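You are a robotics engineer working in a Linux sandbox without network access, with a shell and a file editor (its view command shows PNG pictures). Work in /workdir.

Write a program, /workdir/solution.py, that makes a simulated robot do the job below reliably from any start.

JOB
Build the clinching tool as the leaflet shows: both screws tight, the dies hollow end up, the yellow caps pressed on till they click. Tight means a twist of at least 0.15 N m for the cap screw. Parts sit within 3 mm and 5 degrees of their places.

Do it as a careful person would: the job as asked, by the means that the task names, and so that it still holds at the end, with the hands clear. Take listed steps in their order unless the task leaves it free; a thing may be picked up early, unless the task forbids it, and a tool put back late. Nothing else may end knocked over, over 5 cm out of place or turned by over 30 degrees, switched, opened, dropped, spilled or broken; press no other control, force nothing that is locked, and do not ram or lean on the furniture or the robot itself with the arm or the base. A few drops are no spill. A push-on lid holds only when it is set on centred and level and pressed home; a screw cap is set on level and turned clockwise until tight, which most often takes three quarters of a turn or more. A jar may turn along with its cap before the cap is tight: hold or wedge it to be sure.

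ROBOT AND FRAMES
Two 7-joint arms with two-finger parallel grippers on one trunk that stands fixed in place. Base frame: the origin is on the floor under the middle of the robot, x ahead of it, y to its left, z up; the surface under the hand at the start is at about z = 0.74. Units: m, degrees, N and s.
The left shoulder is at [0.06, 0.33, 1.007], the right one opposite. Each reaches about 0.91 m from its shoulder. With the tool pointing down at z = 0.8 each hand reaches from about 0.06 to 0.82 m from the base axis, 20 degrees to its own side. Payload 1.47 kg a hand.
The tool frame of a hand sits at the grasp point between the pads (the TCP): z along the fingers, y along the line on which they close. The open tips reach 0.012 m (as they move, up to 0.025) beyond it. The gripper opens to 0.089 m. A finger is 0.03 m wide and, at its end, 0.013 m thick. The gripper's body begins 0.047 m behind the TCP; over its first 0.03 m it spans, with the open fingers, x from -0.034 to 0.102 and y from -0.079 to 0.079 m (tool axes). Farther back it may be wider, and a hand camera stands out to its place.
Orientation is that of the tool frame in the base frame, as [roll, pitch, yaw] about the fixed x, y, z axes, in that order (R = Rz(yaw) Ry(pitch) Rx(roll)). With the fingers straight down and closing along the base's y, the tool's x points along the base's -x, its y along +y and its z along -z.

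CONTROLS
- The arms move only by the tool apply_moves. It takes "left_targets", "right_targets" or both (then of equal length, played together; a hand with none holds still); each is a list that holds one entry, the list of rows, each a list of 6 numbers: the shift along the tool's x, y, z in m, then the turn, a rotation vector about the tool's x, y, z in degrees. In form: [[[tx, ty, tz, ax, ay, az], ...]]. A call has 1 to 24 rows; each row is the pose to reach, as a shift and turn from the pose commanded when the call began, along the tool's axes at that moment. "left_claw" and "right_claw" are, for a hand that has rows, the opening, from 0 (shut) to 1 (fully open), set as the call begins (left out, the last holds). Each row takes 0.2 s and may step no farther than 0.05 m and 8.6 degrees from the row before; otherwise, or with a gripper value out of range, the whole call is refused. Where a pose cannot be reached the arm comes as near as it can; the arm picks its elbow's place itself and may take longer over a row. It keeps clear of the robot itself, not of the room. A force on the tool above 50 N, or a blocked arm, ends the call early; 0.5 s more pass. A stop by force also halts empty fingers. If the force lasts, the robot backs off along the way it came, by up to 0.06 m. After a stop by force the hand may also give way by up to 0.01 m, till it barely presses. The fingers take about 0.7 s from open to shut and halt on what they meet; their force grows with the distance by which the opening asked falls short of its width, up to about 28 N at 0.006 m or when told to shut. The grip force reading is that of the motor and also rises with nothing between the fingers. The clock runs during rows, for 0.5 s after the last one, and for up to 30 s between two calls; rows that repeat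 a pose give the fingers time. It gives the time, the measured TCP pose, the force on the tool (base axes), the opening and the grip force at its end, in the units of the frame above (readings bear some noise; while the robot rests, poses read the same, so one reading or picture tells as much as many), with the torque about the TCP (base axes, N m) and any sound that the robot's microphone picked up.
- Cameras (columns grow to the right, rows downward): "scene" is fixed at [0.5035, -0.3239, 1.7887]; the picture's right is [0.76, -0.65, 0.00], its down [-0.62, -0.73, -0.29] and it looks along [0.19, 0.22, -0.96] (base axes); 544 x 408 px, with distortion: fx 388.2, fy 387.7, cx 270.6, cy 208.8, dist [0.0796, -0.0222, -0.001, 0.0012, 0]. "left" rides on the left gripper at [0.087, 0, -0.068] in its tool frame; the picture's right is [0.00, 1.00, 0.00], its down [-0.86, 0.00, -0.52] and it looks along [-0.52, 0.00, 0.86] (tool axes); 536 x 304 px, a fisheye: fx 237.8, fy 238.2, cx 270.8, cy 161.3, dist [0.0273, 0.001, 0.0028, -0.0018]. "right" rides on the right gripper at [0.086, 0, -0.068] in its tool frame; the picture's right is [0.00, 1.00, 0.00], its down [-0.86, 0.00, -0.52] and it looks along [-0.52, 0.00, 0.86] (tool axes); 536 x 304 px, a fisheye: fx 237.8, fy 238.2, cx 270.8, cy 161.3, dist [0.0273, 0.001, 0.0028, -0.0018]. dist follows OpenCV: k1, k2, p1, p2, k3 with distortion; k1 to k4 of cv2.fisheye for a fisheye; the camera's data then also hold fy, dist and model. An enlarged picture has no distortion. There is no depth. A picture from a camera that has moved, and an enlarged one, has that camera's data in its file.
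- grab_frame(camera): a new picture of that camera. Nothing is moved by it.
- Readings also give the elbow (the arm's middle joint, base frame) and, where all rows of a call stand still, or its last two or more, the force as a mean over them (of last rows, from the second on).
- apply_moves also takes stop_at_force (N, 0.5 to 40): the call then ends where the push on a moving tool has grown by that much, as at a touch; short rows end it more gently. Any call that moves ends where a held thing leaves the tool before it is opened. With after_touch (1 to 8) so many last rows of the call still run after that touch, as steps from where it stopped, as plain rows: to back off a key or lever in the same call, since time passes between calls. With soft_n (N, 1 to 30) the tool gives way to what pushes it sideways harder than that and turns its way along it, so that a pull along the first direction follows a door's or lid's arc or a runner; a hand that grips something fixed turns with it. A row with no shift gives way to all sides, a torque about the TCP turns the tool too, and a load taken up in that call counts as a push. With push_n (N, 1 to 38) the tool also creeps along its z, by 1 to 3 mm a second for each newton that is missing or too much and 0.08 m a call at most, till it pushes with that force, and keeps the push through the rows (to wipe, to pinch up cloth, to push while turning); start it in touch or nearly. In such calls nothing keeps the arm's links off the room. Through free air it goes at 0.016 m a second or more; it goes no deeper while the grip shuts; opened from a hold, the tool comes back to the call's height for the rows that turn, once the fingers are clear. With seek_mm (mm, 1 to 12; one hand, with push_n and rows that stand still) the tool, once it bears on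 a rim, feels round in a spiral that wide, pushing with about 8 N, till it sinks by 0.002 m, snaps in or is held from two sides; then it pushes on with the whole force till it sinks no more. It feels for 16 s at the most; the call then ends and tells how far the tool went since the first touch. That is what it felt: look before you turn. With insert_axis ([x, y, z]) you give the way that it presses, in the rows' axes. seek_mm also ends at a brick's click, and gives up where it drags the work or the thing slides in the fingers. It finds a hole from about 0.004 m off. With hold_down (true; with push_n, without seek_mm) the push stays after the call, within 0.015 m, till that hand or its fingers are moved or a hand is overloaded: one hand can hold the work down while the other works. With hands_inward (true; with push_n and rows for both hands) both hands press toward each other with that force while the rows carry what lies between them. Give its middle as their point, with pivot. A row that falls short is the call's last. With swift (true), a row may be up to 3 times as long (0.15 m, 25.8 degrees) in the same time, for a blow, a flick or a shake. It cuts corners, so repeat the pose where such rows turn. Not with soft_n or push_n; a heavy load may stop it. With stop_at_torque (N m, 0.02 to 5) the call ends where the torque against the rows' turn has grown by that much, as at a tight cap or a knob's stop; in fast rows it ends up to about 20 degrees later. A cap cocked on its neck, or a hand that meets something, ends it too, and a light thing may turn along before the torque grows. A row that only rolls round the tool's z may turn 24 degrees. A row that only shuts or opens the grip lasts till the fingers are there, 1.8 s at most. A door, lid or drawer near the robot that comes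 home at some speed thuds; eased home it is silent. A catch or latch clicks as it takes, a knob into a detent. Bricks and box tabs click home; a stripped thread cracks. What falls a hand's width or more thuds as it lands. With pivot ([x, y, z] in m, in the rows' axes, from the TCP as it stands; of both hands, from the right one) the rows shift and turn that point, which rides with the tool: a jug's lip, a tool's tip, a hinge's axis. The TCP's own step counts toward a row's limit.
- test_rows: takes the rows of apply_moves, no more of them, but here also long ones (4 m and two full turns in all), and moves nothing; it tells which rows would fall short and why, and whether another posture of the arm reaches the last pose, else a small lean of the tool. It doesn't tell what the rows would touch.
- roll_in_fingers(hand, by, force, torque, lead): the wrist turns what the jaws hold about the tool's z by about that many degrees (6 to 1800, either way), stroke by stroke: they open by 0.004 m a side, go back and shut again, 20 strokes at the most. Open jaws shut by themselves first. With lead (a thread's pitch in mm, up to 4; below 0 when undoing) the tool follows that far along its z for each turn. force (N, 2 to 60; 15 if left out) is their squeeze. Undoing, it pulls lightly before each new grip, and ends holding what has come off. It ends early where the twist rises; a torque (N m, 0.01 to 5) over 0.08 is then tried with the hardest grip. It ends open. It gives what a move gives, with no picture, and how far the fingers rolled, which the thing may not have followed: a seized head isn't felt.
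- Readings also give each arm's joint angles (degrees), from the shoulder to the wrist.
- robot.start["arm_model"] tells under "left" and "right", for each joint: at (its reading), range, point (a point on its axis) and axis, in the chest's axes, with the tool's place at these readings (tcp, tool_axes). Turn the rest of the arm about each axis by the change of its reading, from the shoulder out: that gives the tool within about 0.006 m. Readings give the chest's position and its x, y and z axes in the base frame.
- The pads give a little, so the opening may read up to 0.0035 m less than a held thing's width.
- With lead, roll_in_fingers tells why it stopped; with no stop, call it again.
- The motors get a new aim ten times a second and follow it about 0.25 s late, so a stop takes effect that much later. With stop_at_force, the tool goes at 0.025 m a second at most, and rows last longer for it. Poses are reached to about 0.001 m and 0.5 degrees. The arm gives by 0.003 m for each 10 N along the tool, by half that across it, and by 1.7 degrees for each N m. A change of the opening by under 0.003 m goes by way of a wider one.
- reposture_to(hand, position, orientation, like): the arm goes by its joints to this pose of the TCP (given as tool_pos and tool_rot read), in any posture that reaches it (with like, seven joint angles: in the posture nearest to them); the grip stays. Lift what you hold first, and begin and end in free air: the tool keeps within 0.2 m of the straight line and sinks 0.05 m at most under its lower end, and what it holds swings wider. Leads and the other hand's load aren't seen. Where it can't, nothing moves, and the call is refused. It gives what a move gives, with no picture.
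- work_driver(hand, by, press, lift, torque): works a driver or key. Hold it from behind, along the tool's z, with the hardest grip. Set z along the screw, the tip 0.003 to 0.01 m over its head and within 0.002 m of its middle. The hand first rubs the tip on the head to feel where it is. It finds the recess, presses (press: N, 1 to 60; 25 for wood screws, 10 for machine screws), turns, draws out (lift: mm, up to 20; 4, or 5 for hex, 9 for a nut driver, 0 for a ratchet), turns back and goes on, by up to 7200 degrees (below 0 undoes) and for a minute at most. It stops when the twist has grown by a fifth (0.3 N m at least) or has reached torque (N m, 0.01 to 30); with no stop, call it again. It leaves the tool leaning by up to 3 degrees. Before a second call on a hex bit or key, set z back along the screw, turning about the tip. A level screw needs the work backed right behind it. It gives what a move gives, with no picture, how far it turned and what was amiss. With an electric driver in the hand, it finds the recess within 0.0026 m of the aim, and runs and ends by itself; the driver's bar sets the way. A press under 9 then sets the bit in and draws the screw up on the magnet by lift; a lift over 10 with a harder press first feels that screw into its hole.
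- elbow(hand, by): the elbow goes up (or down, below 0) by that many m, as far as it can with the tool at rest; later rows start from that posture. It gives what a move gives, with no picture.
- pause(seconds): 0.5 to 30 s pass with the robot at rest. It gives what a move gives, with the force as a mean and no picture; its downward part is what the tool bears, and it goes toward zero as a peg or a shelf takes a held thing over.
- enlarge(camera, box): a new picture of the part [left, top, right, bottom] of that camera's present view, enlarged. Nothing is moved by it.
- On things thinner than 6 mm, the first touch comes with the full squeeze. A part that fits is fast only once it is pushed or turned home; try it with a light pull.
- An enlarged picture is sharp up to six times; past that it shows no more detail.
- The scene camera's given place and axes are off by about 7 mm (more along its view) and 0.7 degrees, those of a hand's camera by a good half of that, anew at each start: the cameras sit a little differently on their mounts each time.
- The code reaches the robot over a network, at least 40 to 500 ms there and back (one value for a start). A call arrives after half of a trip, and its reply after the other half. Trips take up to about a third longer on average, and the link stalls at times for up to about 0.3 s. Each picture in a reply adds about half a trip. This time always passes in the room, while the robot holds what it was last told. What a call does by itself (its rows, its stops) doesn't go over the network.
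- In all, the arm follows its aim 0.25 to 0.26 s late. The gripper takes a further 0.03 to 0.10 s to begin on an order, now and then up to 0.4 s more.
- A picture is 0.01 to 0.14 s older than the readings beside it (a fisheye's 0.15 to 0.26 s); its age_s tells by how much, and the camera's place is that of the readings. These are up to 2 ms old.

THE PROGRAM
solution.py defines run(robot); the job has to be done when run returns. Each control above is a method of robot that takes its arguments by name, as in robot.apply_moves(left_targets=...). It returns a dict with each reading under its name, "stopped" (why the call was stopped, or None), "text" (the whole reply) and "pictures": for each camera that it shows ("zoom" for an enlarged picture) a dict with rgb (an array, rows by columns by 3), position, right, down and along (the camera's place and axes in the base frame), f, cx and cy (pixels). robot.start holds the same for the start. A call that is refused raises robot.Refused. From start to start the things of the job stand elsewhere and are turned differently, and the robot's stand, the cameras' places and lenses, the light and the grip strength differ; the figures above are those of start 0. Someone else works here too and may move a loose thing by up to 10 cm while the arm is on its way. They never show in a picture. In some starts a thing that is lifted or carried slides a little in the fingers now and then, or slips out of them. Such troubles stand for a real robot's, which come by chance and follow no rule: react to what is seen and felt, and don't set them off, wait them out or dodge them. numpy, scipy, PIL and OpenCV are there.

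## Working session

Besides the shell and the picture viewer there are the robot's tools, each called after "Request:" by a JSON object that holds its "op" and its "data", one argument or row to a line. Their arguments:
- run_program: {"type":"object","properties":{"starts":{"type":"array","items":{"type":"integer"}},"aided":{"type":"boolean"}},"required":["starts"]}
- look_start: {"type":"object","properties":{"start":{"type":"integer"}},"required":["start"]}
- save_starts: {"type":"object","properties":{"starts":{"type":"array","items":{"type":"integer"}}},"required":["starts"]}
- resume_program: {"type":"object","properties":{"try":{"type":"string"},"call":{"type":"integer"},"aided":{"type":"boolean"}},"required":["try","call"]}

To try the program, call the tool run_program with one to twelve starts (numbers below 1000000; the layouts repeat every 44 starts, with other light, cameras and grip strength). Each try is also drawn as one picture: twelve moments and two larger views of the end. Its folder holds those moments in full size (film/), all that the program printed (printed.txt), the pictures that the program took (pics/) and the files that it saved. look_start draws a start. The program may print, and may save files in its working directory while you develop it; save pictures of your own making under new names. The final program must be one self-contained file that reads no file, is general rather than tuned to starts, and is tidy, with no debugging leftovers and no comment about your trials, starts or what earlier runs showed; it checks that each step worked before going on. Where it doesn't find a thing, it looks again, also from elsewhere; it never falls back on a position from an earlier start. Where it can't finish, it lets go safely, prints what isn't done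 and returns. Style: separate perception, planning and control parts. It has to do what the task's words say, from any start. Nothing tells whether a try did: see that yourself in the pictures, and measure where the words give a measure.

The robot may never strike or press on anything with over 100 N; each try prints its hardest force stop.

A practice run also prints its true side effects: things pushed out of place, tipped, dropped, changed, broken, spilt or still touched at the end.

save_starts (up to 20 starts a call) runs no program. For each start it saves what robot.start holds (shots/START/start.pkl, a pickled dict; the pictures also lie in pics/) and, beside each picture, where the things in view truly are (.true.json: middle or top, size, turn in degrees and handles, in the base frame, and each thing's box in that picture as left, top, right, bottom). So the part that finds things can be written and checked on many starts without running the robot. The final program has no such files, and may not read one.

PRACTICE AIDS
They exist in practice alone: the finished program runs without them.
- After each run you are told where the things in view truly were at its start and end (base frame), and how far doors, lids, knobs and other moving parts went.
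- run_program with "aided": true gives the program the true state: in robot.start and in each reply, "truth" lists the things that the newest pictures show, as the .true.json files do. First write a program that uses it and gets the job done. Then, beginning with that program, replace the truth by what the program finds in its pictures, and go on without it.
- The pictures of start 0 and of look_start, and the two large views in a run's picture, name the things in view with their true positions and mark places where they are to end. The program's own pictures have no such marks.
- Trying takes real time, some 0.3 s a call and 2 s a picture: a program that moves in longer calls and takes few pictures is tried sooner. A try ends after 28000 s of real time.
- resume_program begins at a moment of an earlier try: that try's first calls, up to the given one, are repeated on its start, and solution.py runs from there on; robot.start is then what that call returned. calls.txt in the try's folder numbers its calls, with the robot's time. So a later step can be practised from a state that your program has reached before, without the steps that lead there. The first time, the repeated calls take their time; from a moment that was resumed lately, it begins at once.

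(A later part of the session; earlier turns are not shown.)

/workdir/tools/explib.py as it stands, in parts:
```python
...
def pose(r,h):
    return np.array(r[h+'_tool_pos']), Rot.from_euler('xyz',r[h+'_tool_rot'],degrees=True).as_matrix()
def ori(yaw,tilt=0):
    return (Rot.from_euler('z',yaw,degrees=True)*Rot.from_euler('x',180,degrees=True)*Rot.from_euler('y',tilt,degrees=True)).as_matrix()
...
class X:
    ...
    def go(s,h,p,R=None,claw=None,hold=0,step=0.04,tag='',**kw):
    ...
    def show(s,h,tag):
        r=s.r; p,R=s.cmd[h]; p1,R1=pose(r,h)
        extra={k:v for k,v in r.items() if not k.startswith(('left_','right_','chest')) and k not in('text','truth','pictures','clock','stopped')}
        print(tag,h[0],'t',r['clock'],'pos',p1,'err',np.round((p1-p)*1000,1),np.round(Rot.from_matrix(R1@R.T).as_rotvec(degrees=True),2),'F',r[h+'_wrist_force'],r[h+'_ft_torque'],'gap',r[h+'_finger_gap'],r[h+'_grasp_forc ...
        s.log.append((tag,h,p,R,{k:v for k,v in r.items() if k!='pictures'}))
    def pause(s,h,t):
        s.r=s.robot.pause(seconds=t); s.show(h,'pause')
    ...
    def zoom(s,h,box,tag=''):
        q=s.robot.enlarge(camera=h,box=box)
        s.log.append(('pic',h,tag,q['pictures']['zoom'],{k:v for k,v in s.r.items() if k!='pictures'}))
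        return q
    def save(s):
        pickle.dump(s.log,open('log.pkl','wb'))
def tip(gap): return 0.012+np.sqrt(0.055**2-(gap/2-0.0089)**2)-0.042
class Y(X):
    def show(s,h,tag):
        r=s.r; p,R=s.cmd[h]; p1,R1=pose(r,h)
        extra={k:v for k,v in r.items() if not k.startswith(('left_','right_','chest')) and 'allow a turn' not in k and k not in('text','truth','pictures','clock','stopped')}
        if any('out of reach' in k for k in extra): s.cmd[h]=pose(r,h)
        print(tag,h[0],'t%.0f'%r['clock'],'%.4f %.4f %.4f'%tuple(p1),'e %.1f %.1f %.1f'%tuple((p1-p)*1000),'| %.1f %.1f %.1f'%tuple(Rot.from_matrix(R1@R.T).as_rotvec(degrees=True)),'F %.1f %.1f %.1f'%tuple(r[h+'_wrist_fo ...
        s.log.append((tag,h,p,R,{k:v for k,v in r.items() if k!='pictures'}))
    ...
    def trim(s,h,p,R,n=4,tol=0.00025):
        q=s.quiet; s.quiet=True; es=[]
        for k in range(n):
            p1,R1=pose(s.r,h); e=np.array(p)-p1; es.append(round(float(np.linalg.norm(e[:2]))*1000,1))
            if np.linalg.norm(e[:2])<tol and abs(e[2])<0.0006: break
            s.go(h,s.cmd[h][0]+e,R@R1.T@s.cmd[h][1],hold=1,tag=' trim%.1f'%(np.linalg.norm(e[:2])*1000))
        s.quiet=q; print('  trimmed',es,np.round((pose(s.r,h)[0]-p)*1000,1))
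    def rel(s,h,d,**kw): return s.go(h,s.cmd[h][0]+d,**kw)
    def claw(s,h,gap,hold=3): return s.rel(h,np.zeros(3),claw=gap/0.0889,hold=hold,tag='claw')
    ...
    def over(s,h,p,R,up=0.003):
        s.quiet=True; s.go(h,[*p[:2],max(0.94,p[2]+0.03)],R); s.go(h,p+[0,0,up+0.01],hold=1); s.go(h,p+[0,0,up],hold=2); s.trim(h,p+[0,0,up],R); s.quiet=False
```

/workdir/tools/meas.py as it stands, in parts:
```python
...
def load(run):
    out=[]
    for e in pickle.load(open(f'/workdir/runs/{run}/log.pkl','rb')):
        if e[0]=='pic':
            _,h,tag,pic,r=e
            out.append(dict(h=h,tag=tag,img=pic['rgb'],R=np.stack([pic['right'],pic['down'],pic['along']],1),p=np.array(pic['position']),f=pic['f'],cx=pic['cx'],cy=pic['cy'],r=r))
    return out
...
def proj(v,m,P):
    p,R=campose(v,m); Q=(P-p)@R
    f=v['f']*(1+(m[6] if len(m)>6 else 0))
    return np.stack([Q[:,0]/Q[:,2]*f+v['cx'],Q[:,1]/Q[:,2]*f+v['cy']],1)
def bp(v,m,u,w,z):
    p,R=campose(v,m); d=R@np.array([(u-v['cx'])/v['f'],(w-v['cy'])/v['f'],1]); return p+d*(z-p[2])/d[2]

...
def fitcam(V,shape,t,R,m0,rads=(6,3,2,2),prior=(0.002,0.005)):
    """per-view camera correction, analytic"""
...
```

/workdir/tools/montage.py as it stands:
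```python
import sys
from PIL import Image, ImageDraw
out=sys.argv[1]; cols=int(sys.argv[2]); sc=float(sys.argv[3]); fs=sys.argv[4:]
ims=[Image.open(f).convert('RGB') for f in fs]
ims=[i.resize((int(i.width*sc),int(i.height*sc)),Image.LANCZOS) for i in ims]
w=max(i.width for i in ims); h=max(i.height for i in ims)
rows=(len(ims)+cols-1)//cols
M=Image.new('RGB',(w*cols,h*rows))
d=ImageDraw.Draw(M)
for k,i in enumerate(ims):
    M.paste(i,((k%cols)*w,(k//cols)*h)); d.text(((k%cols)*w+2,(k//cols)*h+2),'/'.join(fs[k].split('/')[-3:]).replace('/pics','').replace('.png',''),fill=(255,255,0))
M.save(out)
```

View /workdir/tmp/a.png

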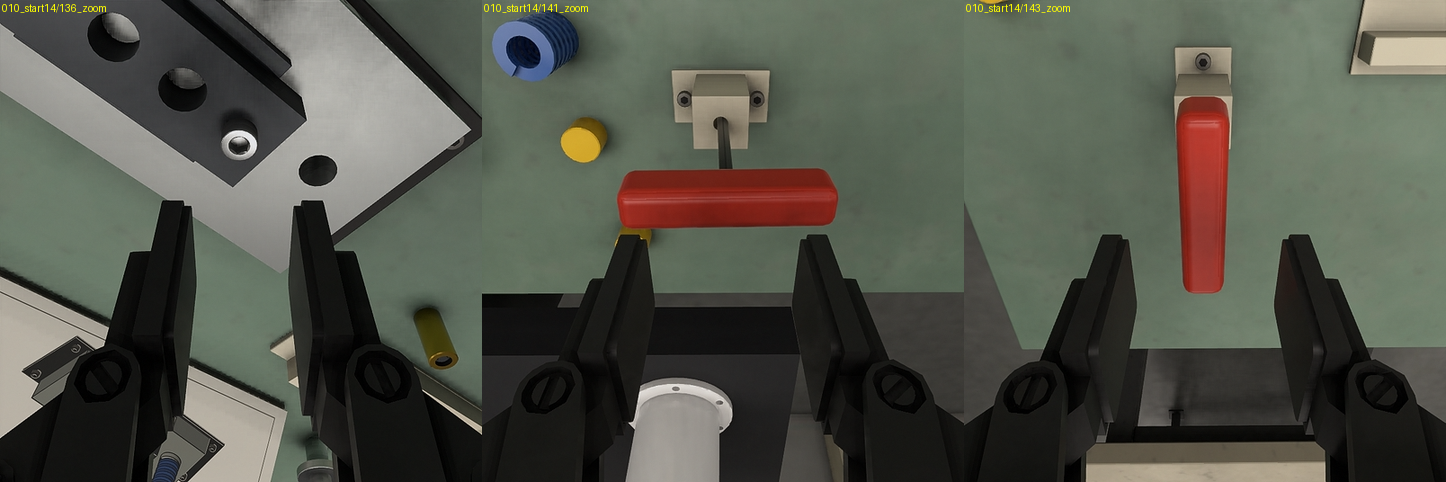

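```bash
cd /workdir; cp tools/explib.py solution.py; cat >> solution.py <<'E'
def txt(r):
    print({k:v for k,v in r.items() if not k.startswith(('left_','chest','text','pictures'))})
def run(robot):
    x=Y(robot); h='right'
    K=np.array([0.44,-0.382,0.868]); R=ori(90)
    x.go(h,K,R,hold=2); x.trim(h,K,R,n=2,tol=0.0005); x.claw(h,0)
    x.rel(h,[0,0,0.06],step=0.01,hold=2,tag='lift'); x.zoom(h,[210,60,330,180],'key')
    R=ori(40)
    x.go(h,[0.47,-0.1,0.96],R); p=np.array([0.4698,0.0402,0.791+0.125+0.006])
    x.over(h,p,R,up=0); x.zoom(h,[220,70,320,170],'key')
    print(x.r[h+'_joint angles'])
    r=robot.work_driver(hand=h,by=360,press=10,lift=5,torque=0.4); txt(r)
    x.r=r; x.cmd[h]=pose(r,h); x.zoom(h,[220,70,320,170],'key')
    x.rel(h,[0,0,0.02],hold=2); x.zoom(h,[220,70,320,170],'key')
    x.save()
E
```

```text
(no output)
```

Request:
{"op": "resume_program", "data": {
  "try": "runs/010_start14",
  "call": 111
}}

```text
start 14: the program ran to its end; ended at 295 s after 19 calls; force stops 0; side effects: die key is still touched; picture: runs/011_start14/film.png
truly, at the start (base frame, m): die block middle [0.73, 0.37, 0.749], turned -148.0 degrees; clinch die middle [0.284, 0.328, 0.755], turned 116.0 degrees; guide pillar middle [0.615, 0.488, 0.792], turned -86.0 degrees; die spring middle [0.477, -0.276, 0.762], turned 143.0 degrees; clinch die middle [0.511, 0.225, 0.755], turned 163.0 degrees; guide pillar middle [0.655, 0.28, 0.792], turned -4.0 degrees; die spring middle [0.332, -0.05, 0.762], turned 32.0 degrees; punch plate middle [0.493, -0.179, 0.76], turned 3.0 degrees; cap screw middle [0.372, 0.247, 0.756], turned -7.0 degrees; stop cap middle [0.412, -0.286, 0.75], turned -140.0 degrees; cap screw middle [0.346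, 0.351, 0.756], turned -178.0 degrees; stop cap middle [0.323, -0.309, 0.75], turned -98.0 degrees; t-handle hex key middle [0.44, -0.382, 0.811], turned -90.0 degrees; leaflet middle [0.74, 0.024, 0.873], turned -87.0 degrees
truly, at the end (base frame, m): die block middle [0.47, 0.0, 0.774], turned 90.0 degrees; clinch die middle [0.284, 0.328, 0.755], turned 116.0 degrees; guide pillar middle [0.615, 0.488, 0.792], turned -86.0 degrees; die spring middle [0.477, -0.276, 0.762], turned 143.0 degrees; clinch die middle [0.511, 0.225, 0.755], turned 163.0 degrees; guide pillar middle [0.655, 0.28, 0.792], turned -4.0 degrees; die spring middle [0.332, -0.05, 0.762], turned 32.0 degrees; punch plate middle [0.493, -0.179, 0.76], turned 3.0 degrees; cap screw middle [0.47, 0.04, 0.775], turned -120.0 degrees; stop cap middle [0.412, -0.286, 0.75], turned -140.0 degrees; cap screw middle [0.346, 0.351, 0.756], turned -178.0 degrees; stop cap middle [0.323, -0.309, 0.75], turned -98.0 degrees; t-handle hex key middle [0.473, 0.04, 0.878], turned 41.0 degrees; leaflet middle [0.74, 0.024, 0.873], turned -87.0 degrees
go  2 r t211 0.4393 -0.3817 0.8672 e -0.7 0.3 -0.8 | -0.2 0.3 0.3 F -0.3 -0.2 -0.1 T 0.00 0.01 -0.01 g 44.5 0  
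  trimmed [0.8, 1.3] [-0.4  0.2  0.4]
go claw 1 r t216 0.4397 -0.3818 0.8684 e 0.1 -0.1 -0.2 | -0.3 0.1 0.2 F 0.1 0.0 0.2 T -0.02 -0.03 -0.01 g 17.7 28  
go lift 7 r t218 0.4401 -0.3806 0.9281 e 0.5 1.1 -0.5 | -0.1 0.4 0.3 F -0.2 0.0 -0.9 T 0.02 0.04 0.00 g 17.7 28  
go  8 r t221 0.4685 -0.0990 0.9574 e -1.5 1.0 -2.6 | -0.1 0.2 0.5 F 0.0 -0.5 -0.1 T 0.03 0.01 0.00 g 17.7 28  
  trimmed [3.5, 0.7, 1.1, 0.9] [1.  0.5 0.2]
[25.1, 18.9, 19.5, 101.3, -7.6, 60.9, 7.3]
{'stopped': 'the bit has found no recess', 'clock': 293.0, 'right_tool_pos': [0.4732, 0.0406, 0.915], 'right_tool_rot': [179.8, 0.7, -138.8], 'right_wrist_force': [0.2, -0.1, 0.0], 'right_mean force': [-0.29, -0.1, 3.23], 'right_ft_torque': [0.0, 0.05, -0.06], 'right_finger_gap': 0.0177, 'right_grasp_force': 27.5, 'right_joint angles': [2.0, 25.0, 46.4, 101.7, -20.3, 61.3, -165.7], 'right_elbow': [0.2161, -0.2884, 1.2562], 'turned': 0.0}
go  1 r t295 0.4732 0.0394 0.9349 e 0.0 -1.2 -0.1 | -0.0 -0.1 -0.1 F 0.3 0.3 0.2 T -0.01 0.01 -0.02 g 17.7 28
```

```bash
cd /workdir; python tools/montage.py tmp/a.png 4 0.9 $(ls runs/011_start14/pics/*zoom.png | tail -4); tail -22 runs/011_start14/calls.txt | tr '\n' ';'
```

```text
109 205.8 s enlarge;110 209.5 s apply_moves;111 209.7 s enlarge;112 211.4 s apply_moves;113 212.6 s apply_moves;114 213.7 s apply_moves;115 215.7 s apply_moves;116 218.2 s apply_moves;117 218.5 s enlarge;118 221.0 s apply_moves;119 222.6 s apply_moves;120 223.8 s apply_moves;121 225.2 s apply_moves;122 226.3 s apply_moves;123 227.5 s apply_moves;124 228.6 s apply_moves;125 229.8 s apply_moves;126 230.0 s enlarge;127 293.0 s work_driver;128 293.3 s enlarge;129 294.8 s apply_moves;130 295.0 s enlarge;
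```

View /workdir/tmp/a.png

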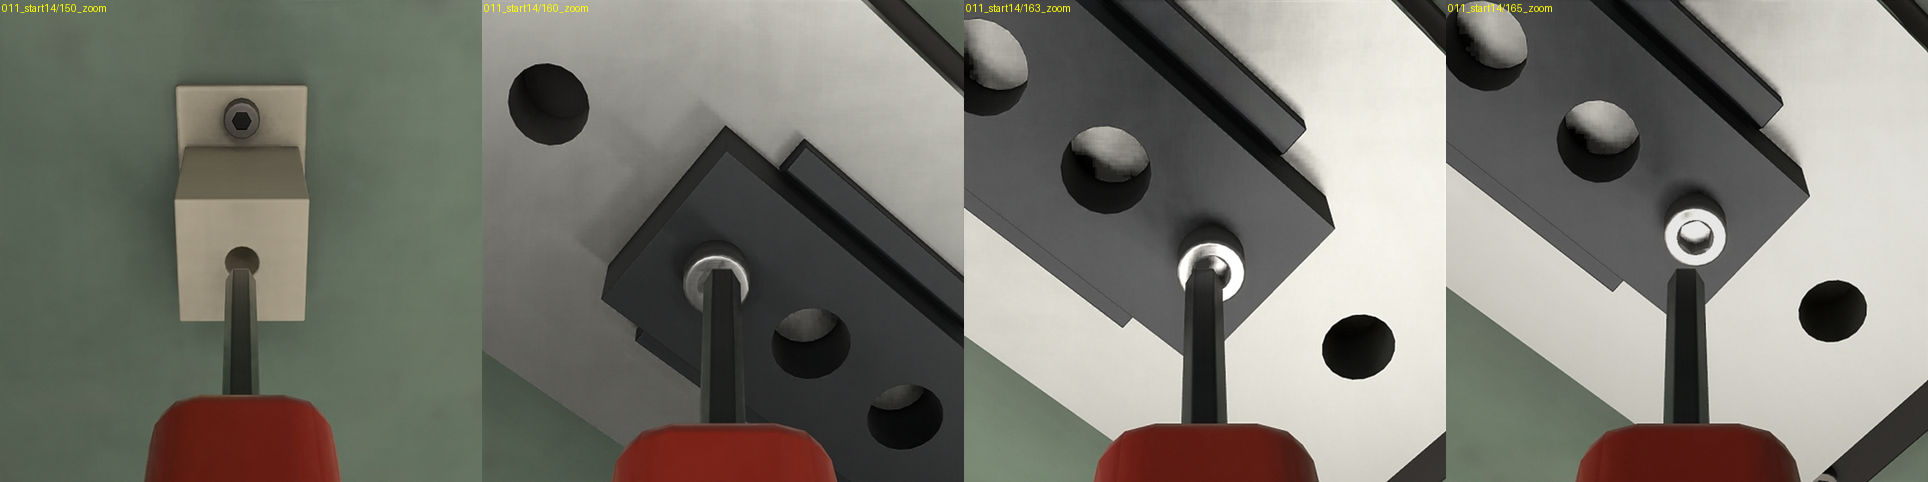

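```bash
cd /workdir; cat > tmp/k.py <<'E'
import sys; sys.path.insert(0,'tools')
from meas import *
from explib import pose
V=load('011_start14')
B=np.array([0.4698,0.0002,0.74]); Rb=Rot.from_euler('z',90,degrees=True).as_matrix()
sh=[('box',(-.115,-.055,.003),(.115,.055,.025)),('box',(-.054,-.02,.025),(.054,.02,.043)),('box',(-.04,.0204,.025),(.04,.0284,.031)),('box',(-.04,-.0284,.025),(.04,-.0204,.031)),
('ring',.084,0,.025,.0081,1),('ring',.014,0,.043,.0083,1),('ring',-.014,0,.043,.0083,1),('cyl',.04,0,.0065,.043,.051)]
for v in V:
    p,R=pose(v['r'],'right'); v['p']=p+R@[0.0865,0,-0.0678]
out=fitcam(V[1:],sh,B,Rb,np.zeros(6),rads=(25,15,8,4,2,2),prior=(0.004,0.01))
for v,(m,e) in zip(V[1:],out):
    p,R=pose(v['r'],'right'); print(m,e,p)
    t=bp(v,m,266,299,p[2]-0.124); print(' tip edge world',t,'tool',(t-p)@R)
    print(' head px',proj(v,m,np.array([[.4698,.0402,.791]])),'axis tip px',proj(v,m,(p+R[:,2]*0.124)[None]))
im=[cv2.resize(v['img'][200:400,170:370,::-1],None,fx=3,fy=3,interpolation=cv2.INTER_CUBIC) for v in V[1:]]
cv2.imwrite('tmp/a.png',(255*(np.hstack(im)/255.)**0.6).astype(np.uint8))
E
python tmp/k.py
```

```text
[-0.0001 -0.0013  0.0041 -0.017   0.0058  0.0003] 0.5279831431176433 [0.4708 0.0407 0.9222]
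 tip edge world [0.4756 0.0438 0.7982] tool [ 0.0054 -0.0002  0.124 ]
 head px [[260.2403 318.5192]] axis tip px [[266.9365 328.7522]]
[-0.0003  0.0015  0.0039 -0.0038  0.0051  0.002 ] 0.43033367047220866 [0.4732 0.0406 0.915 ]
 tip edge world [0.4701 0.0385 0.791 ] tool [0.0053 0.     0.1239]
 head px [[274.9004 304.1531]] axis tip px [[266.0303 327.8071]]
[-0.0004  0.0014  0.0042 -0.0049  0.0054  0.0021] 0.40278153656014093 [0.4732 0.0394 0.9349]
 tip edge world [0.47   0.0375 0.8109] tool [0.0054 0.0004 0.1239]
 head px [[277.4251 263.8601]] axis tip px [[263.5854 328.4371]]
```

View /workdir/tmp/a.png

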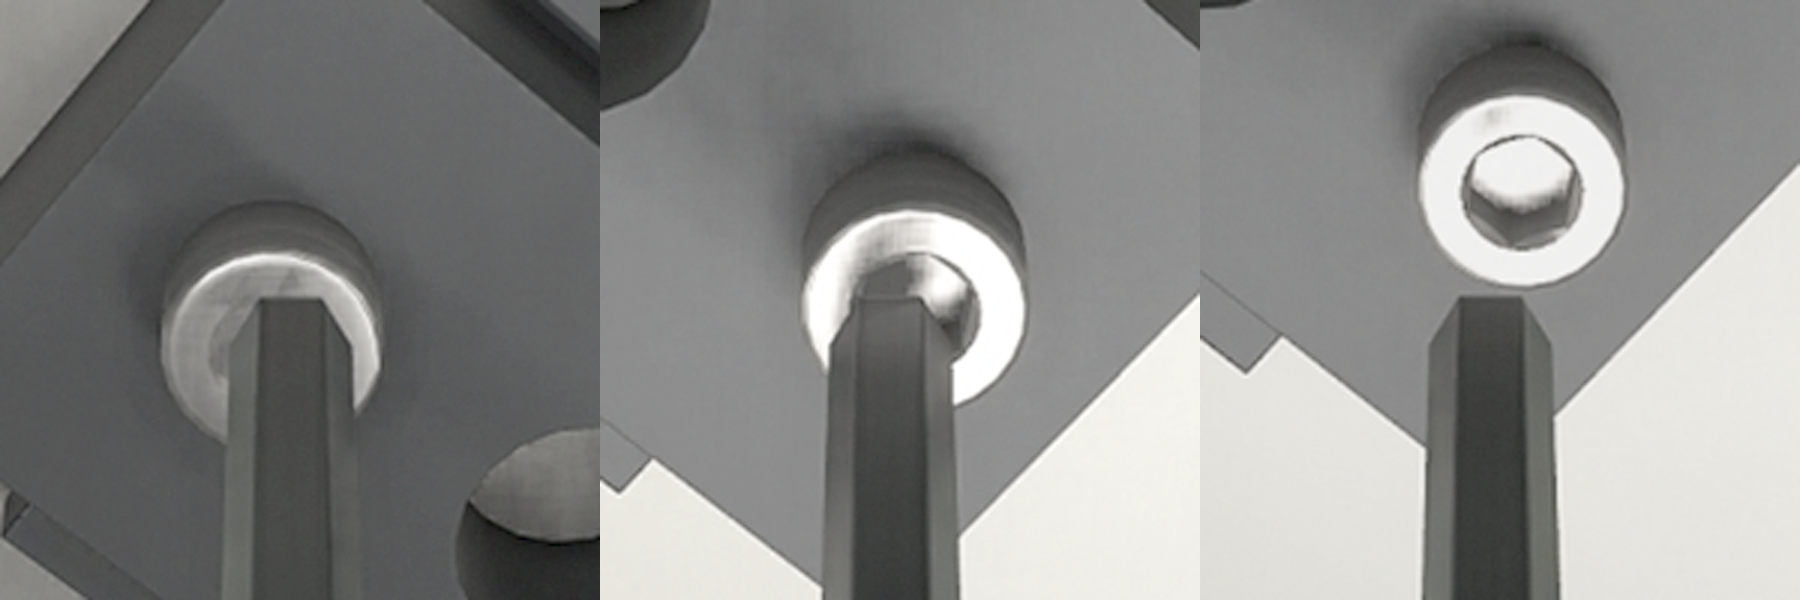

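```bash
cd /workdir; cp tools/explib.py solution.py; cat >> solution.py <<'E'
def txt(r):
    print({k:v for k,v in r.items() if not k.startswith(('left_','chest','text','pictures'))})
def run(robot):
    x=Y(robot); h='right'; T=np.array([0.0023,0,0.124]); S=np.array([0.4698,0.0402,0.791])
    x.r=robot.pause(seconds=0.5); x.cmd[h]=pose(x.r,h)
    R=ori(40); p=S-R@T
    x.go(h,p+[0,0,0.003],R,hold=2); x.trim(h,p+[0,0,0.003],R); x.zoom(h,[220,70,320,170],'key')
    x.rel(h,[0,0,-0.009],step=0.001,stop_at_force=3)
    def turn(deg,rate,hold=2,**kw):
        n=int(np.ceil(abs(deg)/rate)); rows=[[0,0,0,0,0,deg*k/n] for k in range(1,n+1)]; rows+=[rows[-1]]*hold
        x.r=robot.apply_moves(right_targets=[rows],pivot=list(T),**kw); x.show(h,'turn yaw %.1f'%x.r[h+'_tool_rot'][2])
    turn(70,4,push_n=6,stop_at_torque=0.12); x.zoom(h,[220,70,320,170],'key')
    for k in range(10):
        turn(3,1.5,hold=4)
        if x.r[h+'_ft_torque'][2]>0.42: break
    turn(-10,5,hold=2)
    x.cmd[h]=pose(x.r,h); x.rel(h,[0,0,0.02],hold=2); x.cmd[h]=pose(x.r,h); x.zoom(h,[220,70,320,170],'key')
    x.go(h,p+[0,0,0.005],R,hold=2); x.trim(h,p+[0,0,0.005],R)
    r=robot.work_driver(hand=h,by=360,press=10,lift=5,torque=0.5); txt(r)
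    x.r=r; x.cmd[h]=pose(r,h); x.zoom(h,[220,70,320,170],'key')
    x.rel(h,[0,0,0.02],hold=2)
    x.save()
E
```

```text
(no output)
```

Request:
{"op": "resume_program", "data": {
  "try": "runs/011_start14",
  "call": 125
}}

```text
start 14: the program ran to its end; ended at 277 s after 22 calls; force stops 0; side effects: die key is still touched; picture: runs/012_start14/film.png
truly, at the start (base frame, m): die block middle [0.73, 0.37, 0.749], turned -148.0 degrees; clinch die middle [0.284, 0.328, 0.755], turned 116.0 degrees; guide pillar middle [0.615, 0.488, 0.792], turned -86.0 degrees; die spring middle [0.477, -0.276, 0.762], turned 143.0 degrees; clinch die middle [0.511, 0.225, 0.755], turned 163.0 degrees; guide pillar middle [0.655, 0.28, 0.792], turned -4.0 degrees; die spring middle [0.332, -0.05, 0.762], turned 32.0 degrees; punch plate middle [0.493, -0.179, 0.76], turned 3.0 degrees; cap screw middle [0.372, 0.247, 0.756], turned -7.0 degrees; stop cap middle [0.412, -0.286, 0.75], turned -140.0 degrees; cap screw middle [0.346, 0.351, 0.756], turned -178.0 degrees; stop cap middle [0.323, -0.309, 0.75], turned -98.0 degrees; t-handle hex key middle [0.44, -0.382, 0.811], turned -90.0 degrees; leaflet middle [0.74, 0.024, 0.873], turned -87.0 degrees
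truly, at the end (base frame, m): die block middle [0.47, 0.0, 0.774], turned 90.0 degrees; clinch die middle [0.284, 0.328, 0.755], turned 116.0 degrees; guide pillar middle [0.615, 0.488, 0.792], turned -86.0 degrees; die spring middle [0.477, -0.276, 0.762], turned 143.0 degrees; clinch die middle [0.511, 0.225, 0.755], turned 163.0 degrees; guide pillar middle [0.655, 0.28, 0.792], turned -4.0 degrees; die spring middle [0.332, -0.05, 0.762], turned 32.0 degrees; punch plate middle [0.493, -0.179, 0.76], turned 3.0 degrees; cap screw middle [0.47, 0.04, 0.775], turned -134.0 degrees; stop cap middle [0.412, -0.286, 0.75], turned -140.0 degrees; cap screw middle [0.346, 0.351, 0.756], turned -178.0 degrees; stop cap middle [0.323, -0.309, 0.75], turned -98.0 degrees; t-handle hex key middle [0.469, 0.041, 0.873], turned 166.0 degrees; leaflet middle [0.74, 0.024, 0.873], turned -87.0 degrees
go  1 r t232 0.4677 0.0384 0.9183 e -0.3 -0.3 0.3 | -0.3 0.2 0.0 F 0.9 -0.4 0.3 T -0.09 0.01 0.00 g 18.1 28  
  trimmed [0.5, 0.4, 0.8, 0.2] [-0.1 -0.1  0.2]
go  10 r t238 0.4683 0.0383 0.9182 e -0.3 -0.1 9.9 | -0.3 0.4 -0.1 F -0.2 -1.3 1.2 T -0.14 0.02 0.02 g 18.1 28 stopped in row 4 (right hand): F's line, as far along as t 
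turn yaw -5.7 r t241 0.4685 0.0405 0.9146 e 0.2 2.2 -3.6 | -0.2 0.2 -45.7 F -1.3 -1.0 1.5 T -0.14 0.05 -0.02 g 18.1 28 stopped in row 14 (right hand): the torque grew by the amount asked; the commanded pose is 
turn yaw -7.9 r t243 0.4689 0.0411 0.9143 e 0.6 2.8 -3.9 | -0.5 0.4 -47.9 F 0.6 -1.7 0.3 T -0.13 0.13 0.28 g 18.1 29  
turn yaw -10.7 r t245 0.4685 0.0401 0.9144 e 0.2 1.8 -3.8 | -0.1 0.2 -50.7 F 0.9 -3.1 -1.0 T -0.07 0.11 0.53 g 18.1 28  
turn yaw -1.5 r t247 0.4684 0.0407 0.9144 e 0.1 2.4 -3.8 | -0.3 -0.0 -41.5 F -0.5 -0.4 0.0 T -0.03 0.02 -0.02 g 18.1 28  
go  1 r t248 0.4680 0.0407 0.9345 e -0.4 0.0 0.1 | 0.1 -0.0 0.0 F -1.1 -0.1 0.0 T 0.00 0.01 0.00 g 18.1 28  
go  6 r t251 0.4674 0.0390 0.9199 e -0.6 0.3 -0.1 | 0.1 -0.2 -0.1 F -0.4 -0.4 -0.6 T 0.02 0.06 0.04 g 18.1 28  
  trimmed [0.7, 0.5, 1.4, 0.3] [-0.6  0.4  0.3]
{'stopped': 'the twist has grown', 'clock': 275.4, 'right_tool_pos': [0.4682, 0.0397, 0.9141], 'right_tool_rot': [-179.6, -0.4, -13.9], 'right_wrist_force': [0.2, -1.3, 0.8], 'right_ft_torque': [-0.09, -0.03, -0.08], 'right_finger_gap': 0.0181, 'right_grasp_force': 27.9, 'right_joint angles': [31.3, 18.0, 12.2, 103.4, -4.5, 58.5, 59.1], 'right_elbow': [0.1731, -0.247, 1.2669], 'turned': 4.0}
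go  1 r t277 0.4684 0.0403 0.9344 e 0.2 0.6 0.3 | 0.1 0.1 0.0 F 1.2 0.1 -0.5 T 0.03 -0.03 0.01 g 18.1 28
```

```bash
cd /workdir; python - <<'E'
import sys; sys.path.insert(0,'tools')
from meas import *
V=load('005_start14')
for i in (26,27,28): print(V[i]['p'],V[i]['R'].T.round(2).tolist())
W=load('012_start14')
ims=[V[i]['img'] for i in (26,27,28)]+[W[i]['img'] for i in (0,1,3)]
cv2.imwrite('tmp/a.png',cv2.resize(np.vstack([np.hstack(ims[:3]),np.hstack(ims[3:])])[...,::-1],None,fx=.8,fy=.8))
E
```

```text
[0.4923 0.0083 0.9402] [[1.0, 0.0, -0.0], [0.0, -0.69, 0.72], [-0.0, -0.72, -0.69]]
[ 0.4916 -0.1742  1.0216] [[1.0, 0.0, 0.0], [0.0, -1.0, 0.02], [0.0, -0.02, -1.0]]
[ 0.6365 -0.1793  0.9996] [[0.0, -1.0, -0.0], [-0.86, -0.0, 0.52], [-0.52, 0.0, -0.86]]
```

View /workdir/tmp/a.png

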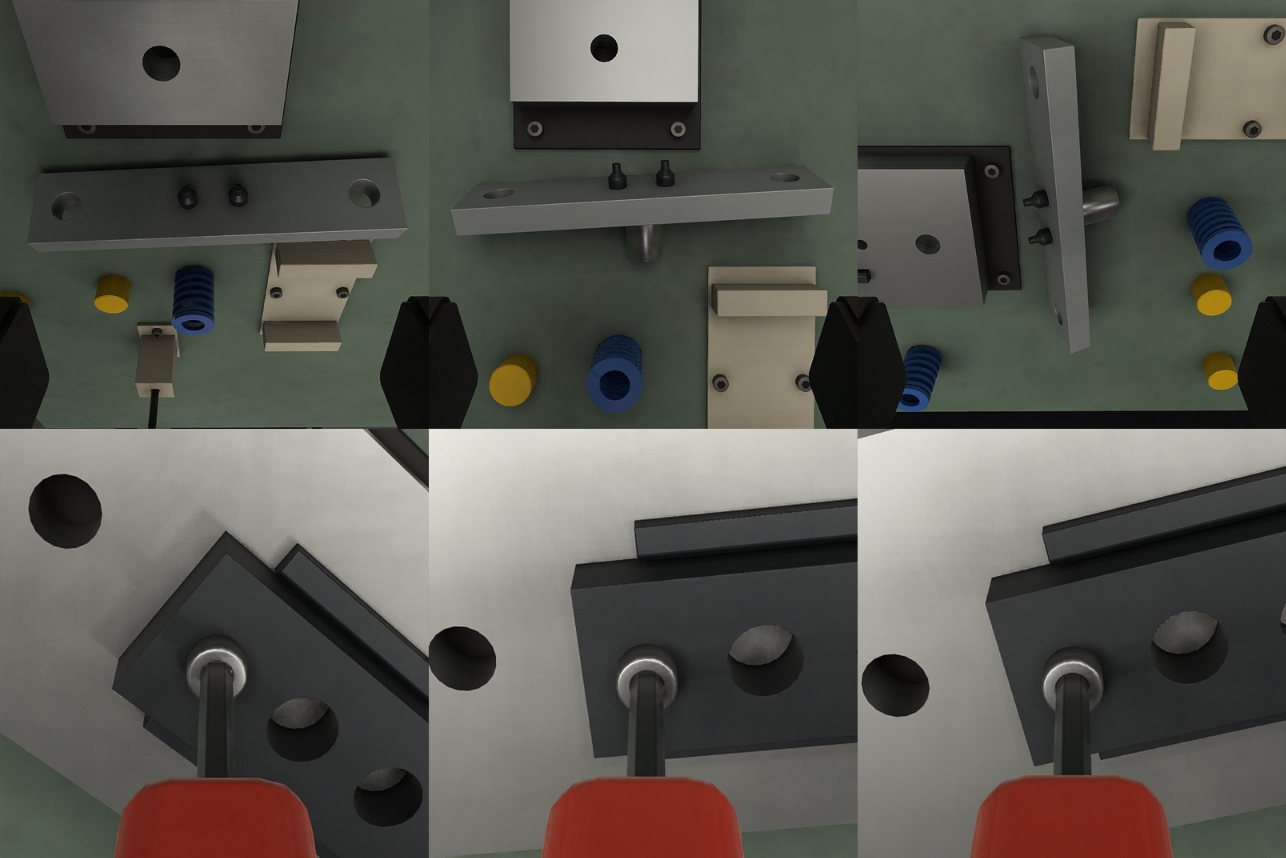

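```bash
cd /workdir; cp tools/explib.py solution.py; cat >> solution.py <<'E'
def run(robot):
    x=Y(robot); h='right'
    x.rel(h,[0,0,0.05]); 
    def frame(th): return ori(93,0)@np.eye(3)
    Z=np.array([0,0,1.]); d=np.array([np.sin(np.radians(3)),-np.cos(np.radians(3)),0])
    def dirn(a): return np.sin(np.radians(a))*d+np.cos(np.radians(a))*Z
    top=np.array([0.493,-0.179,0.7605]); G=top+0.019*dirn(111)
    R=ori(93,31); print(R[:,2],-dirn(31))
    p=G-R[:,2]*(tip(0.022)-0.007)
    x.go(h,p+[0,-0.04,0.15],R,claw=0.04/0.0889); x.go(h,p-R[:,2]*0.03,hold=2); x.go(h,p,hold=2,stop_at_force=4); x.trim(h,p,R,n=2,tol=0.0005)
    x.claw(h,0); p0,R0=pose(x.r,h); x.rel(h,[0,0,0.1],step=0.01,hold=4,tag='lift'); x.zoom(h,[120,4,420,304],'a')
    g=(G-p0)@R0
    # set down rolled by 38 degrees
    R=ori(93,31-73); th=np.radians(38)
    hz=0.022*np.sin(th)+0.035*np.cos(th)
    p=np.array([0.50,-0.215,0.74+hz])-R@g
    x.go(h,p+[0,0,0.08],R,hold=4); print(x.r[h+'_joint angles']); x.zoom(h,[120,4,420,304],'a')
    x.go(h,p+[0,0,0.008],hold=2); x.rel(h,[0,0,-0.02],step=0.002,stop_at_force=3); x.rel(h,[0,0,0],hold=4)
    x.claw(h,0.04); x.rel(h,-R[:,2]*0.05); x.zoom(h,[120,4,420,304],'a')
    th=np.radians(35.7); G=np.array([0.50,-0.215,0.74+0.022*np.sin(th)+0.035*np.cos(th)])
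    R=ori(93,25); p=G-R[:,2]*(tip(0.022)-0.013)
    x.go(h,p-R[:,2]*0.06,R,hold=2); x.zoom(h,[120,4,420,304],'a'); x.go(h,p,hold=2,stop_at_force=4)
    x.claw(h,0); x.rel(h,[0,0,0.1],step=0.01,hold=4,tag='lift'); x.zoom(h,[120,4,420,304],'a')
    x.go(h,x.cmd[h][0],ori(93,25-35.7),hold=4); x.rel(h,[-0.1,0.1,0.05],hold=4); x.zoom(h,[120,4,420,304],'a')
    x.save()
E
```

```text
(no output)
```

Request:
{"op": "resume_program", "data": {
  "try": "runs/010_start14",
  "call": 111
}}

```text
start 14: the program ran to its end; ended at 256 s after 26 calls; force stops 0; side effects: none; picture: runs/013_start14/film.png
truly, at the start (base frame, m): die block middle [0.73, 0.37, 0.749], turned -148.0 degrees; clinch die middle [0.284, 0.328, 0.755], turned 116.0 degrees; guide pillar middle [0.615, 0.488, 0.792], turned -86.0 degrees; die spring middle [0.477, -0.276, 0.762], turned 143.0 degrees; clinch die middle [0.511, 0.225, 0.755], turned 163.0 degrees; guide pillar middle [0.655, 0.28, 0.792], turned -4.0 degrees; die spring middle [0.332, -0.05, 0.762], turned 32.0 degrees; punch plate middle [0.493, -0.179, 0.76], turned 3.0 degrees; cap screw middle [0.372, 0.247, 0.756], turned -7.0 degrees; stop cap middle [0.412, -0.286, 0.75], turned -140.0 degrees; cap screw middle [0.346, 0.351, 0.756], turned -178.0 degrees; stop cap middle [0.323, -0.309, 0.75], turned -98.0 degrees; t-handle hex key middle [0.44, -0.382, 0.811], turned -90.0 degrees; leaflet middle [0.74, 0.024, 0.873], turned -87.0 degrees
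truly, at the end (base frame, m): die block middle [0.47, 0.0, 0.774], turned 90.0 degrees; clinch die middle [0.284, 0.328, 0.755], turned 116.0 degrees; guide pillar middle [0.615, 0.488, 0.792], turned -86.0 degrees; die spring middle [0.477, -0.276, 0.762], turned 143.0 degrees; clinch die middle [0.511, 0.225, 0.755], turned 163.0 degrees; guide pillar middle [0.655, 0.28, 0.792], turned -4.0 degrees; die spring middle [0.332, -0.05, 0.762], turned 32.0 degrees; punch plate middle [0.497, -0.176, 0.762], turned 2.0 degrees; cap screw middle [0.47, 0.04, 0.775], turned -120.0 degrees; stop cap middle [0.412, -0.286, 0.75], turned -140.0 degrees; cap screw middle [0.346, 0.351, 0.756], turned -178.0 degrees; stop cap middle [0.323, -0.309, 0.75], turned -98.0 degrees; t-handle hex key middle [0.44, -0.382, 0.811], turned -90.0 degrees; leaflet middle [0.74, 0.024, 0.873], turned -87.0 degrees
go  2 r t211 0.4397 -0.3812 0.9787 e -0.2 0.8 -1.1 | -0.0 -0.1 0.1 F -0.5 -0.5 -0.6 T 0.01 0.00 0.04 g 44.5 0  
[-0.02695501  0.51433223 -0.8571673 ] [-0.02695501  0.51433223 -0.8571673 ]
go  4 r t213 0.4951 -0.2465 0.9169 e 0.7 -0.5 -2.2 | -0.0 0.2 0.3 F -0.4 0.5 -0.9 T 0.01 0.02 0.00 g 40.2 0  
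go  4 r t215 0.4950 -0.2198 0.7957 e -0.2 1.6 0.9 | -0.0 0.1 0.3 F 1.1 0.9 1.9 T -0.03 0.00 0.02 g 40.2 0  
go  1 r t217 0.4936 -0.2070 0.7690 e -0.8 -1.0 -0.1 | -0.0 0.1 0.3 F 0.0 0.2 0.0 T -0.03 -0.01 0.01 g 40.2 0  
  trimmed [1.3, 0.8] [-0.3  0.9  0. ]
go claw 1 r t221 0.4941 -0.2064 0.7694 e -1.2 -0.7 0.2 | 0.1 0.2 0.3 F 1.6 0.1 1.1 T 0.01 -0.25 0.03 g 21.9 28  
go lift 11 r t225 0.4953 -0.2066 0.8692 e -0.0 -0.9 0.0 | -0.0 0.3 0.3 F -0.5 -0.4 -1.1 T -0.02 -0.01 0.00 g 0.0 20 stopped in row 15 (right hand): the held thing left the tool; the commanded pose is now th {'heard': 'thud'}
go  10 r t229 0.4991 -0.2026 0.8753 e 0.0 0.2 0.3 | 0.1 -0.1 -0.1 F 0.1 0.1 -0.1 T 0.00 0.01 -0.01 g 0.0 19  
[35.8, 19.5, -3.1, 112.1, -35.8, 75.4, -42.5]
go  2 r t231 0.5003 -0.2031 0.8047 e 1.2 -0.3 1.7 | 0.1 -0.1 -0.1 F -0.1 0.6 -0.5 T 0.01 0.00 0.03 g 0.0 20  
go  11 r t233 0.4993 -0.2025 0.8007 e 0.2 0.3 17.7 | 0.1 0.0 -0.1 F 1.4 -0.6 -0.3 T 0.02 -0.01 0.00 g 0.0 20 stopped in row 4 (right hand): F's line, as far along as t 
go  1 r t234 0.4996 -0.2026 0.8008 e 0.3 -0.1 0.1 | 0.0 -0.1 -0.0 F 0.1 0.5 0.8 T 0.01 -0.06 0.00 g 0.0 20  
go claw 1 r t236 0.4996 -0.2027 0.8008 e 0.3 -0.2 0.1 | 0.0 -0.1 -0.0 F -0.5 0.0 -0.5 T 0.00 0.03 -0.02 g 40.3 0  
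go  2 r t237 0.4965 -0.1686 0.8366 e -1.0 0.5 -1.3 | 0.0 0.0 0.0 F -0.4 0.0 0.0 T -0.03 -0.01 0.00 g 40.3 0  
go  9 r t241 0.5012 -0.2450 0.8450 e -0.4 0.4 -1.5 | -0.2 -0.2 0.3 F -0.2 -0.2 0.1 T 0.01 0.05 0.02 g 40.3 0  
go  2 r t245 0.4990 -0.2191 0.7907 e -1.3 0.9 -1.4 | -0.3 -0.2 0.3 F 0.3 -1.0 0.5 T 0.02 -0.03 0.01 g 40.3 0  
go claw 1 r t247 0.4996 -0.2201 0.7918 e -0.7 -0.1 -0.3 | -0.3 -0.3 0.3 F 0.4 -0.4 2.7 T -0.03 0.02 -0.04 g 0.1 23  
go lift 10 r t250 0.4989 -0.2212 0.8911 e -1.4 -1.2 -1.0 | -0.1 0.2 0.2 F -0.2 0.1 -1.1 T -0.01 -0.03 -0.01 g 0.1 23  
go  5 r t253 0.5000 -0.2204 0.8906 e -0.3 -0.4 -1.5 | -0.0 0.2 -0.1 F 0.3 -0.4 -0.7 T 0.01 0.02 -0.02 g 0.1 23  
go  4 r t256 0.3990 -0.1219 0.9408 e -1.3 -1.9 -1.3 | -0.1 -0.2 0.0 F -0.4 0.5 -0.3 T -0.01 0.01 0.00 g 0.1 22
```

```bash
cd /workdir; python tools/montage.py tmp/a.png 3 0.8 $(ls runs/013_start14/pics/*zoom.png | tail -6)
```

```text
(no output)
```

View /workdir/tmp/a.png

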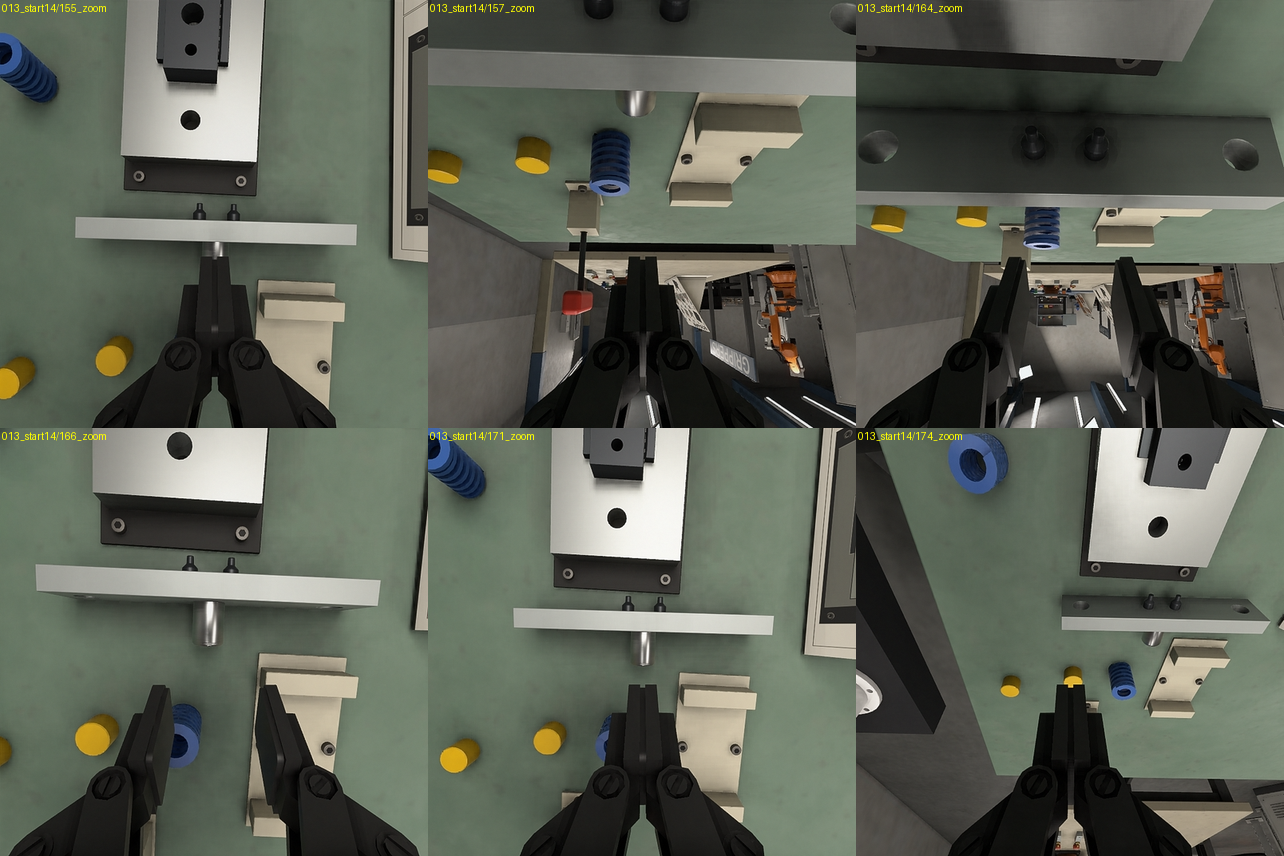

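```bash
cd /workdir; sed -n '111,119p' runs/013_start14/calls.txt | tr '\n' ';'; cp tools/explib.py solution.py; cat >> solution.py <<'E'
def run(robot):
    x=Y(robot); h='right'
    x.pause(h,0.5); x.cmd[h]=pose(x.r,h)
    x.zoom(h,[190,104,350,264],'a')
    for k in range(6):
        x.rel(h,[0,0,0.005],hold=5,tag='lift')
        if k%2: x.zoom(h,[190,104,350,264],'a')
    x.pause(h,5); x.zoom(h,[190,104,350,264],'a')
    x.pause(h,5); x.zoom(h,[190,104,350,264],'a')
    x.save()
E
```

```text
111 209.7 s enlarge;112 211.0 s apply_moves;113 212.7 s apply_moves;114 214.7 s apply_moves;115 217.1 s apply_moves;116 218.2 s apply_moves;117 219.4 s apply_moves;118 221.3 s apply_moves;119 225.1 s apply_moves;
```

Request:
{"op": "resume_program", "data": {
  "try": "runs/013_start14",
  "call": 118
}}

```text
start 14: the program ran to its end; ended at 248 s after 15 calls; force stops 0; side effects: die plate is still touched; picture: runs/014_start14/film.png
truly, at the start (base frame, m): die block middle [0.73, 0.37, 0.749], turned -148.0 degrees; clinch die middle [0.284, 0.328, 0.755], turned 116.0 degrees; guide pillar middle [0.615, 0.488, 0.792], turned -86.0 degrees; die spring middle [0.477, -0.276, 0.762], turned 143.0 degrees; clinch die middle [0.511, 0.225, 0.755], turned 163.0 degrees; guide pillar middle [0.655, 0.28, 0.792], turned -4.0 degrees; die spring middle [0.332, -0.05, 0.762], turned 32.0 degrees; punch plate middle [0.493, -0.179, 0.76], turned 3.0 degrees; cap screw middle [0.372, 0.247, 0.756], turned -7.0 degrees; stop cap middle [0.412, -0.286, 0.75], turned -140.0 degrees; cap screw middle [0.346, 0.351, 0.756], turned -178.0 degrees; stop cap middle [0.323, -0.309, 0.75], turned -98.0 degrees; t-handle hex key middle [0.44, -0.382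, 0.811], turned -90.0 degrees; leaflet middle [0.74, 0.024, 0.873], turned -87.0 degrees
truly, at the end (base frame, m): die block middle [0.47, 0.0, 0.774], turned 90.0 degrees; clinch die middle [0.284, 0.328, 0.755], turned 116.0 degrees; guide pillar middle [0.615, 0.488, 0.792], turned -86.0 degrees; die spring middle [0.477, -0.276, 0.762], turned 143.0 degrees; clinch die middle [0.511, 0.225, 0.755], turned 163.0 degrees; guide pillar middle [0.655, 0.28, 0.792], turned -4.0 degrees; die spring middle [0.332, -0.05, 0.762], turned 32.0 degrees; punch plate middle [0.493, -0.179, 0.79], turned 3.0 degrees; cap screw middle [0.47, 0.04, 0.775], turned -120.0 degrees; stop cap middle [0.412, -0.286, 0.75], turned -140.0 degrees; cap screw middle [0.346, 0.351, 0.756], turned -178.0 degrees; stop cap middle [0.323, -0.309, 0.75], turned -98.0 degrees; t-handle hex key middle [0.44, -0.382, 0.811], turned -90.0 degrees; leaflet middle [0.74, 0.024, 0.873], turned -87.0 degrees
pause r t223 0.4938 -0.2061 0.7694 e -0.2 0.1 0.0 | -0.1 -0.0 -0.0 F -0.1 -0.4 2.1 T 0.03 -0.01 -0.02 g 22.1 28  
go lift 1 r t225 0.4936 -0.2062 0.7720 e -0.2 -0.1 -2.4 | -0.3 0.1 -0.0 F 0.2 -0.5 -5.2 T -0.16 0.02 0.04 g 22.1 28  
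go lift 1 r t227 0.4935 -0.2066 0.7787 e -0.3 -0.5 -0.7 | -0.3 0.1 -0.0 F -0.2 0.4 -5.0 T -0.15 -0.02 0.00 g 22.1 27  
go lift 1 r t229 0.4938 -0.2063 0.7845 e 0.0 -0.2 0.1 | -0.3 0.1 -0.0 F -1.2 0.7 -4.0 T -0.11 -0.04 -0.03 g 22.1 28  
go lift 1 r t231 0.4938 -0.2057 0.7894 e 0.0 0.4 0.0 | -0.3 0.1 -0.0 F 0.1 0.9 -4.9 T -0.14 -0.06 -0.01 g 22.1 29  
go lift 1 r t234 0.4945 -0.2058 0.7942 e 0.7 0.3 -0.2 | -0.3 0.1 -0.0 F -0.4 -0.9 -4.7 T -0.17 -0.03 -0.01 g 22.1 28  
go lift 1 r t236 0.4944 -0.2057 0.7989 e 0.6 0.4 -0.5 | -0.3 0.1 -0.0 F -1.1 -0.7 -4.4 T -0.15 -0.02 0.01 g 22.1 28  
pause r t242 0.4944 -0.2057 0.7989 e 0.6 0.4 -0.5 | -0.3 0.1 -0.0 F -0.6 0.0 -4.2 T -0.16 -0.01 0.01 g 22.1 28  
pause r t248 0.4944 -0.2057 0.7989 e 0.6 0.4 -0.5 | -0.3 0.1 -0.0 F -0.4 -0.5 -4.9 T -0.15 0.02 -0.02 g 22.1 28
```

```bash
cd /workdir; python tools/montage.py tmp/a.png 3 0.7 $(ls runs/014_start14/pics/*zoom.png | tail -6)
```

```text
(no output)
```

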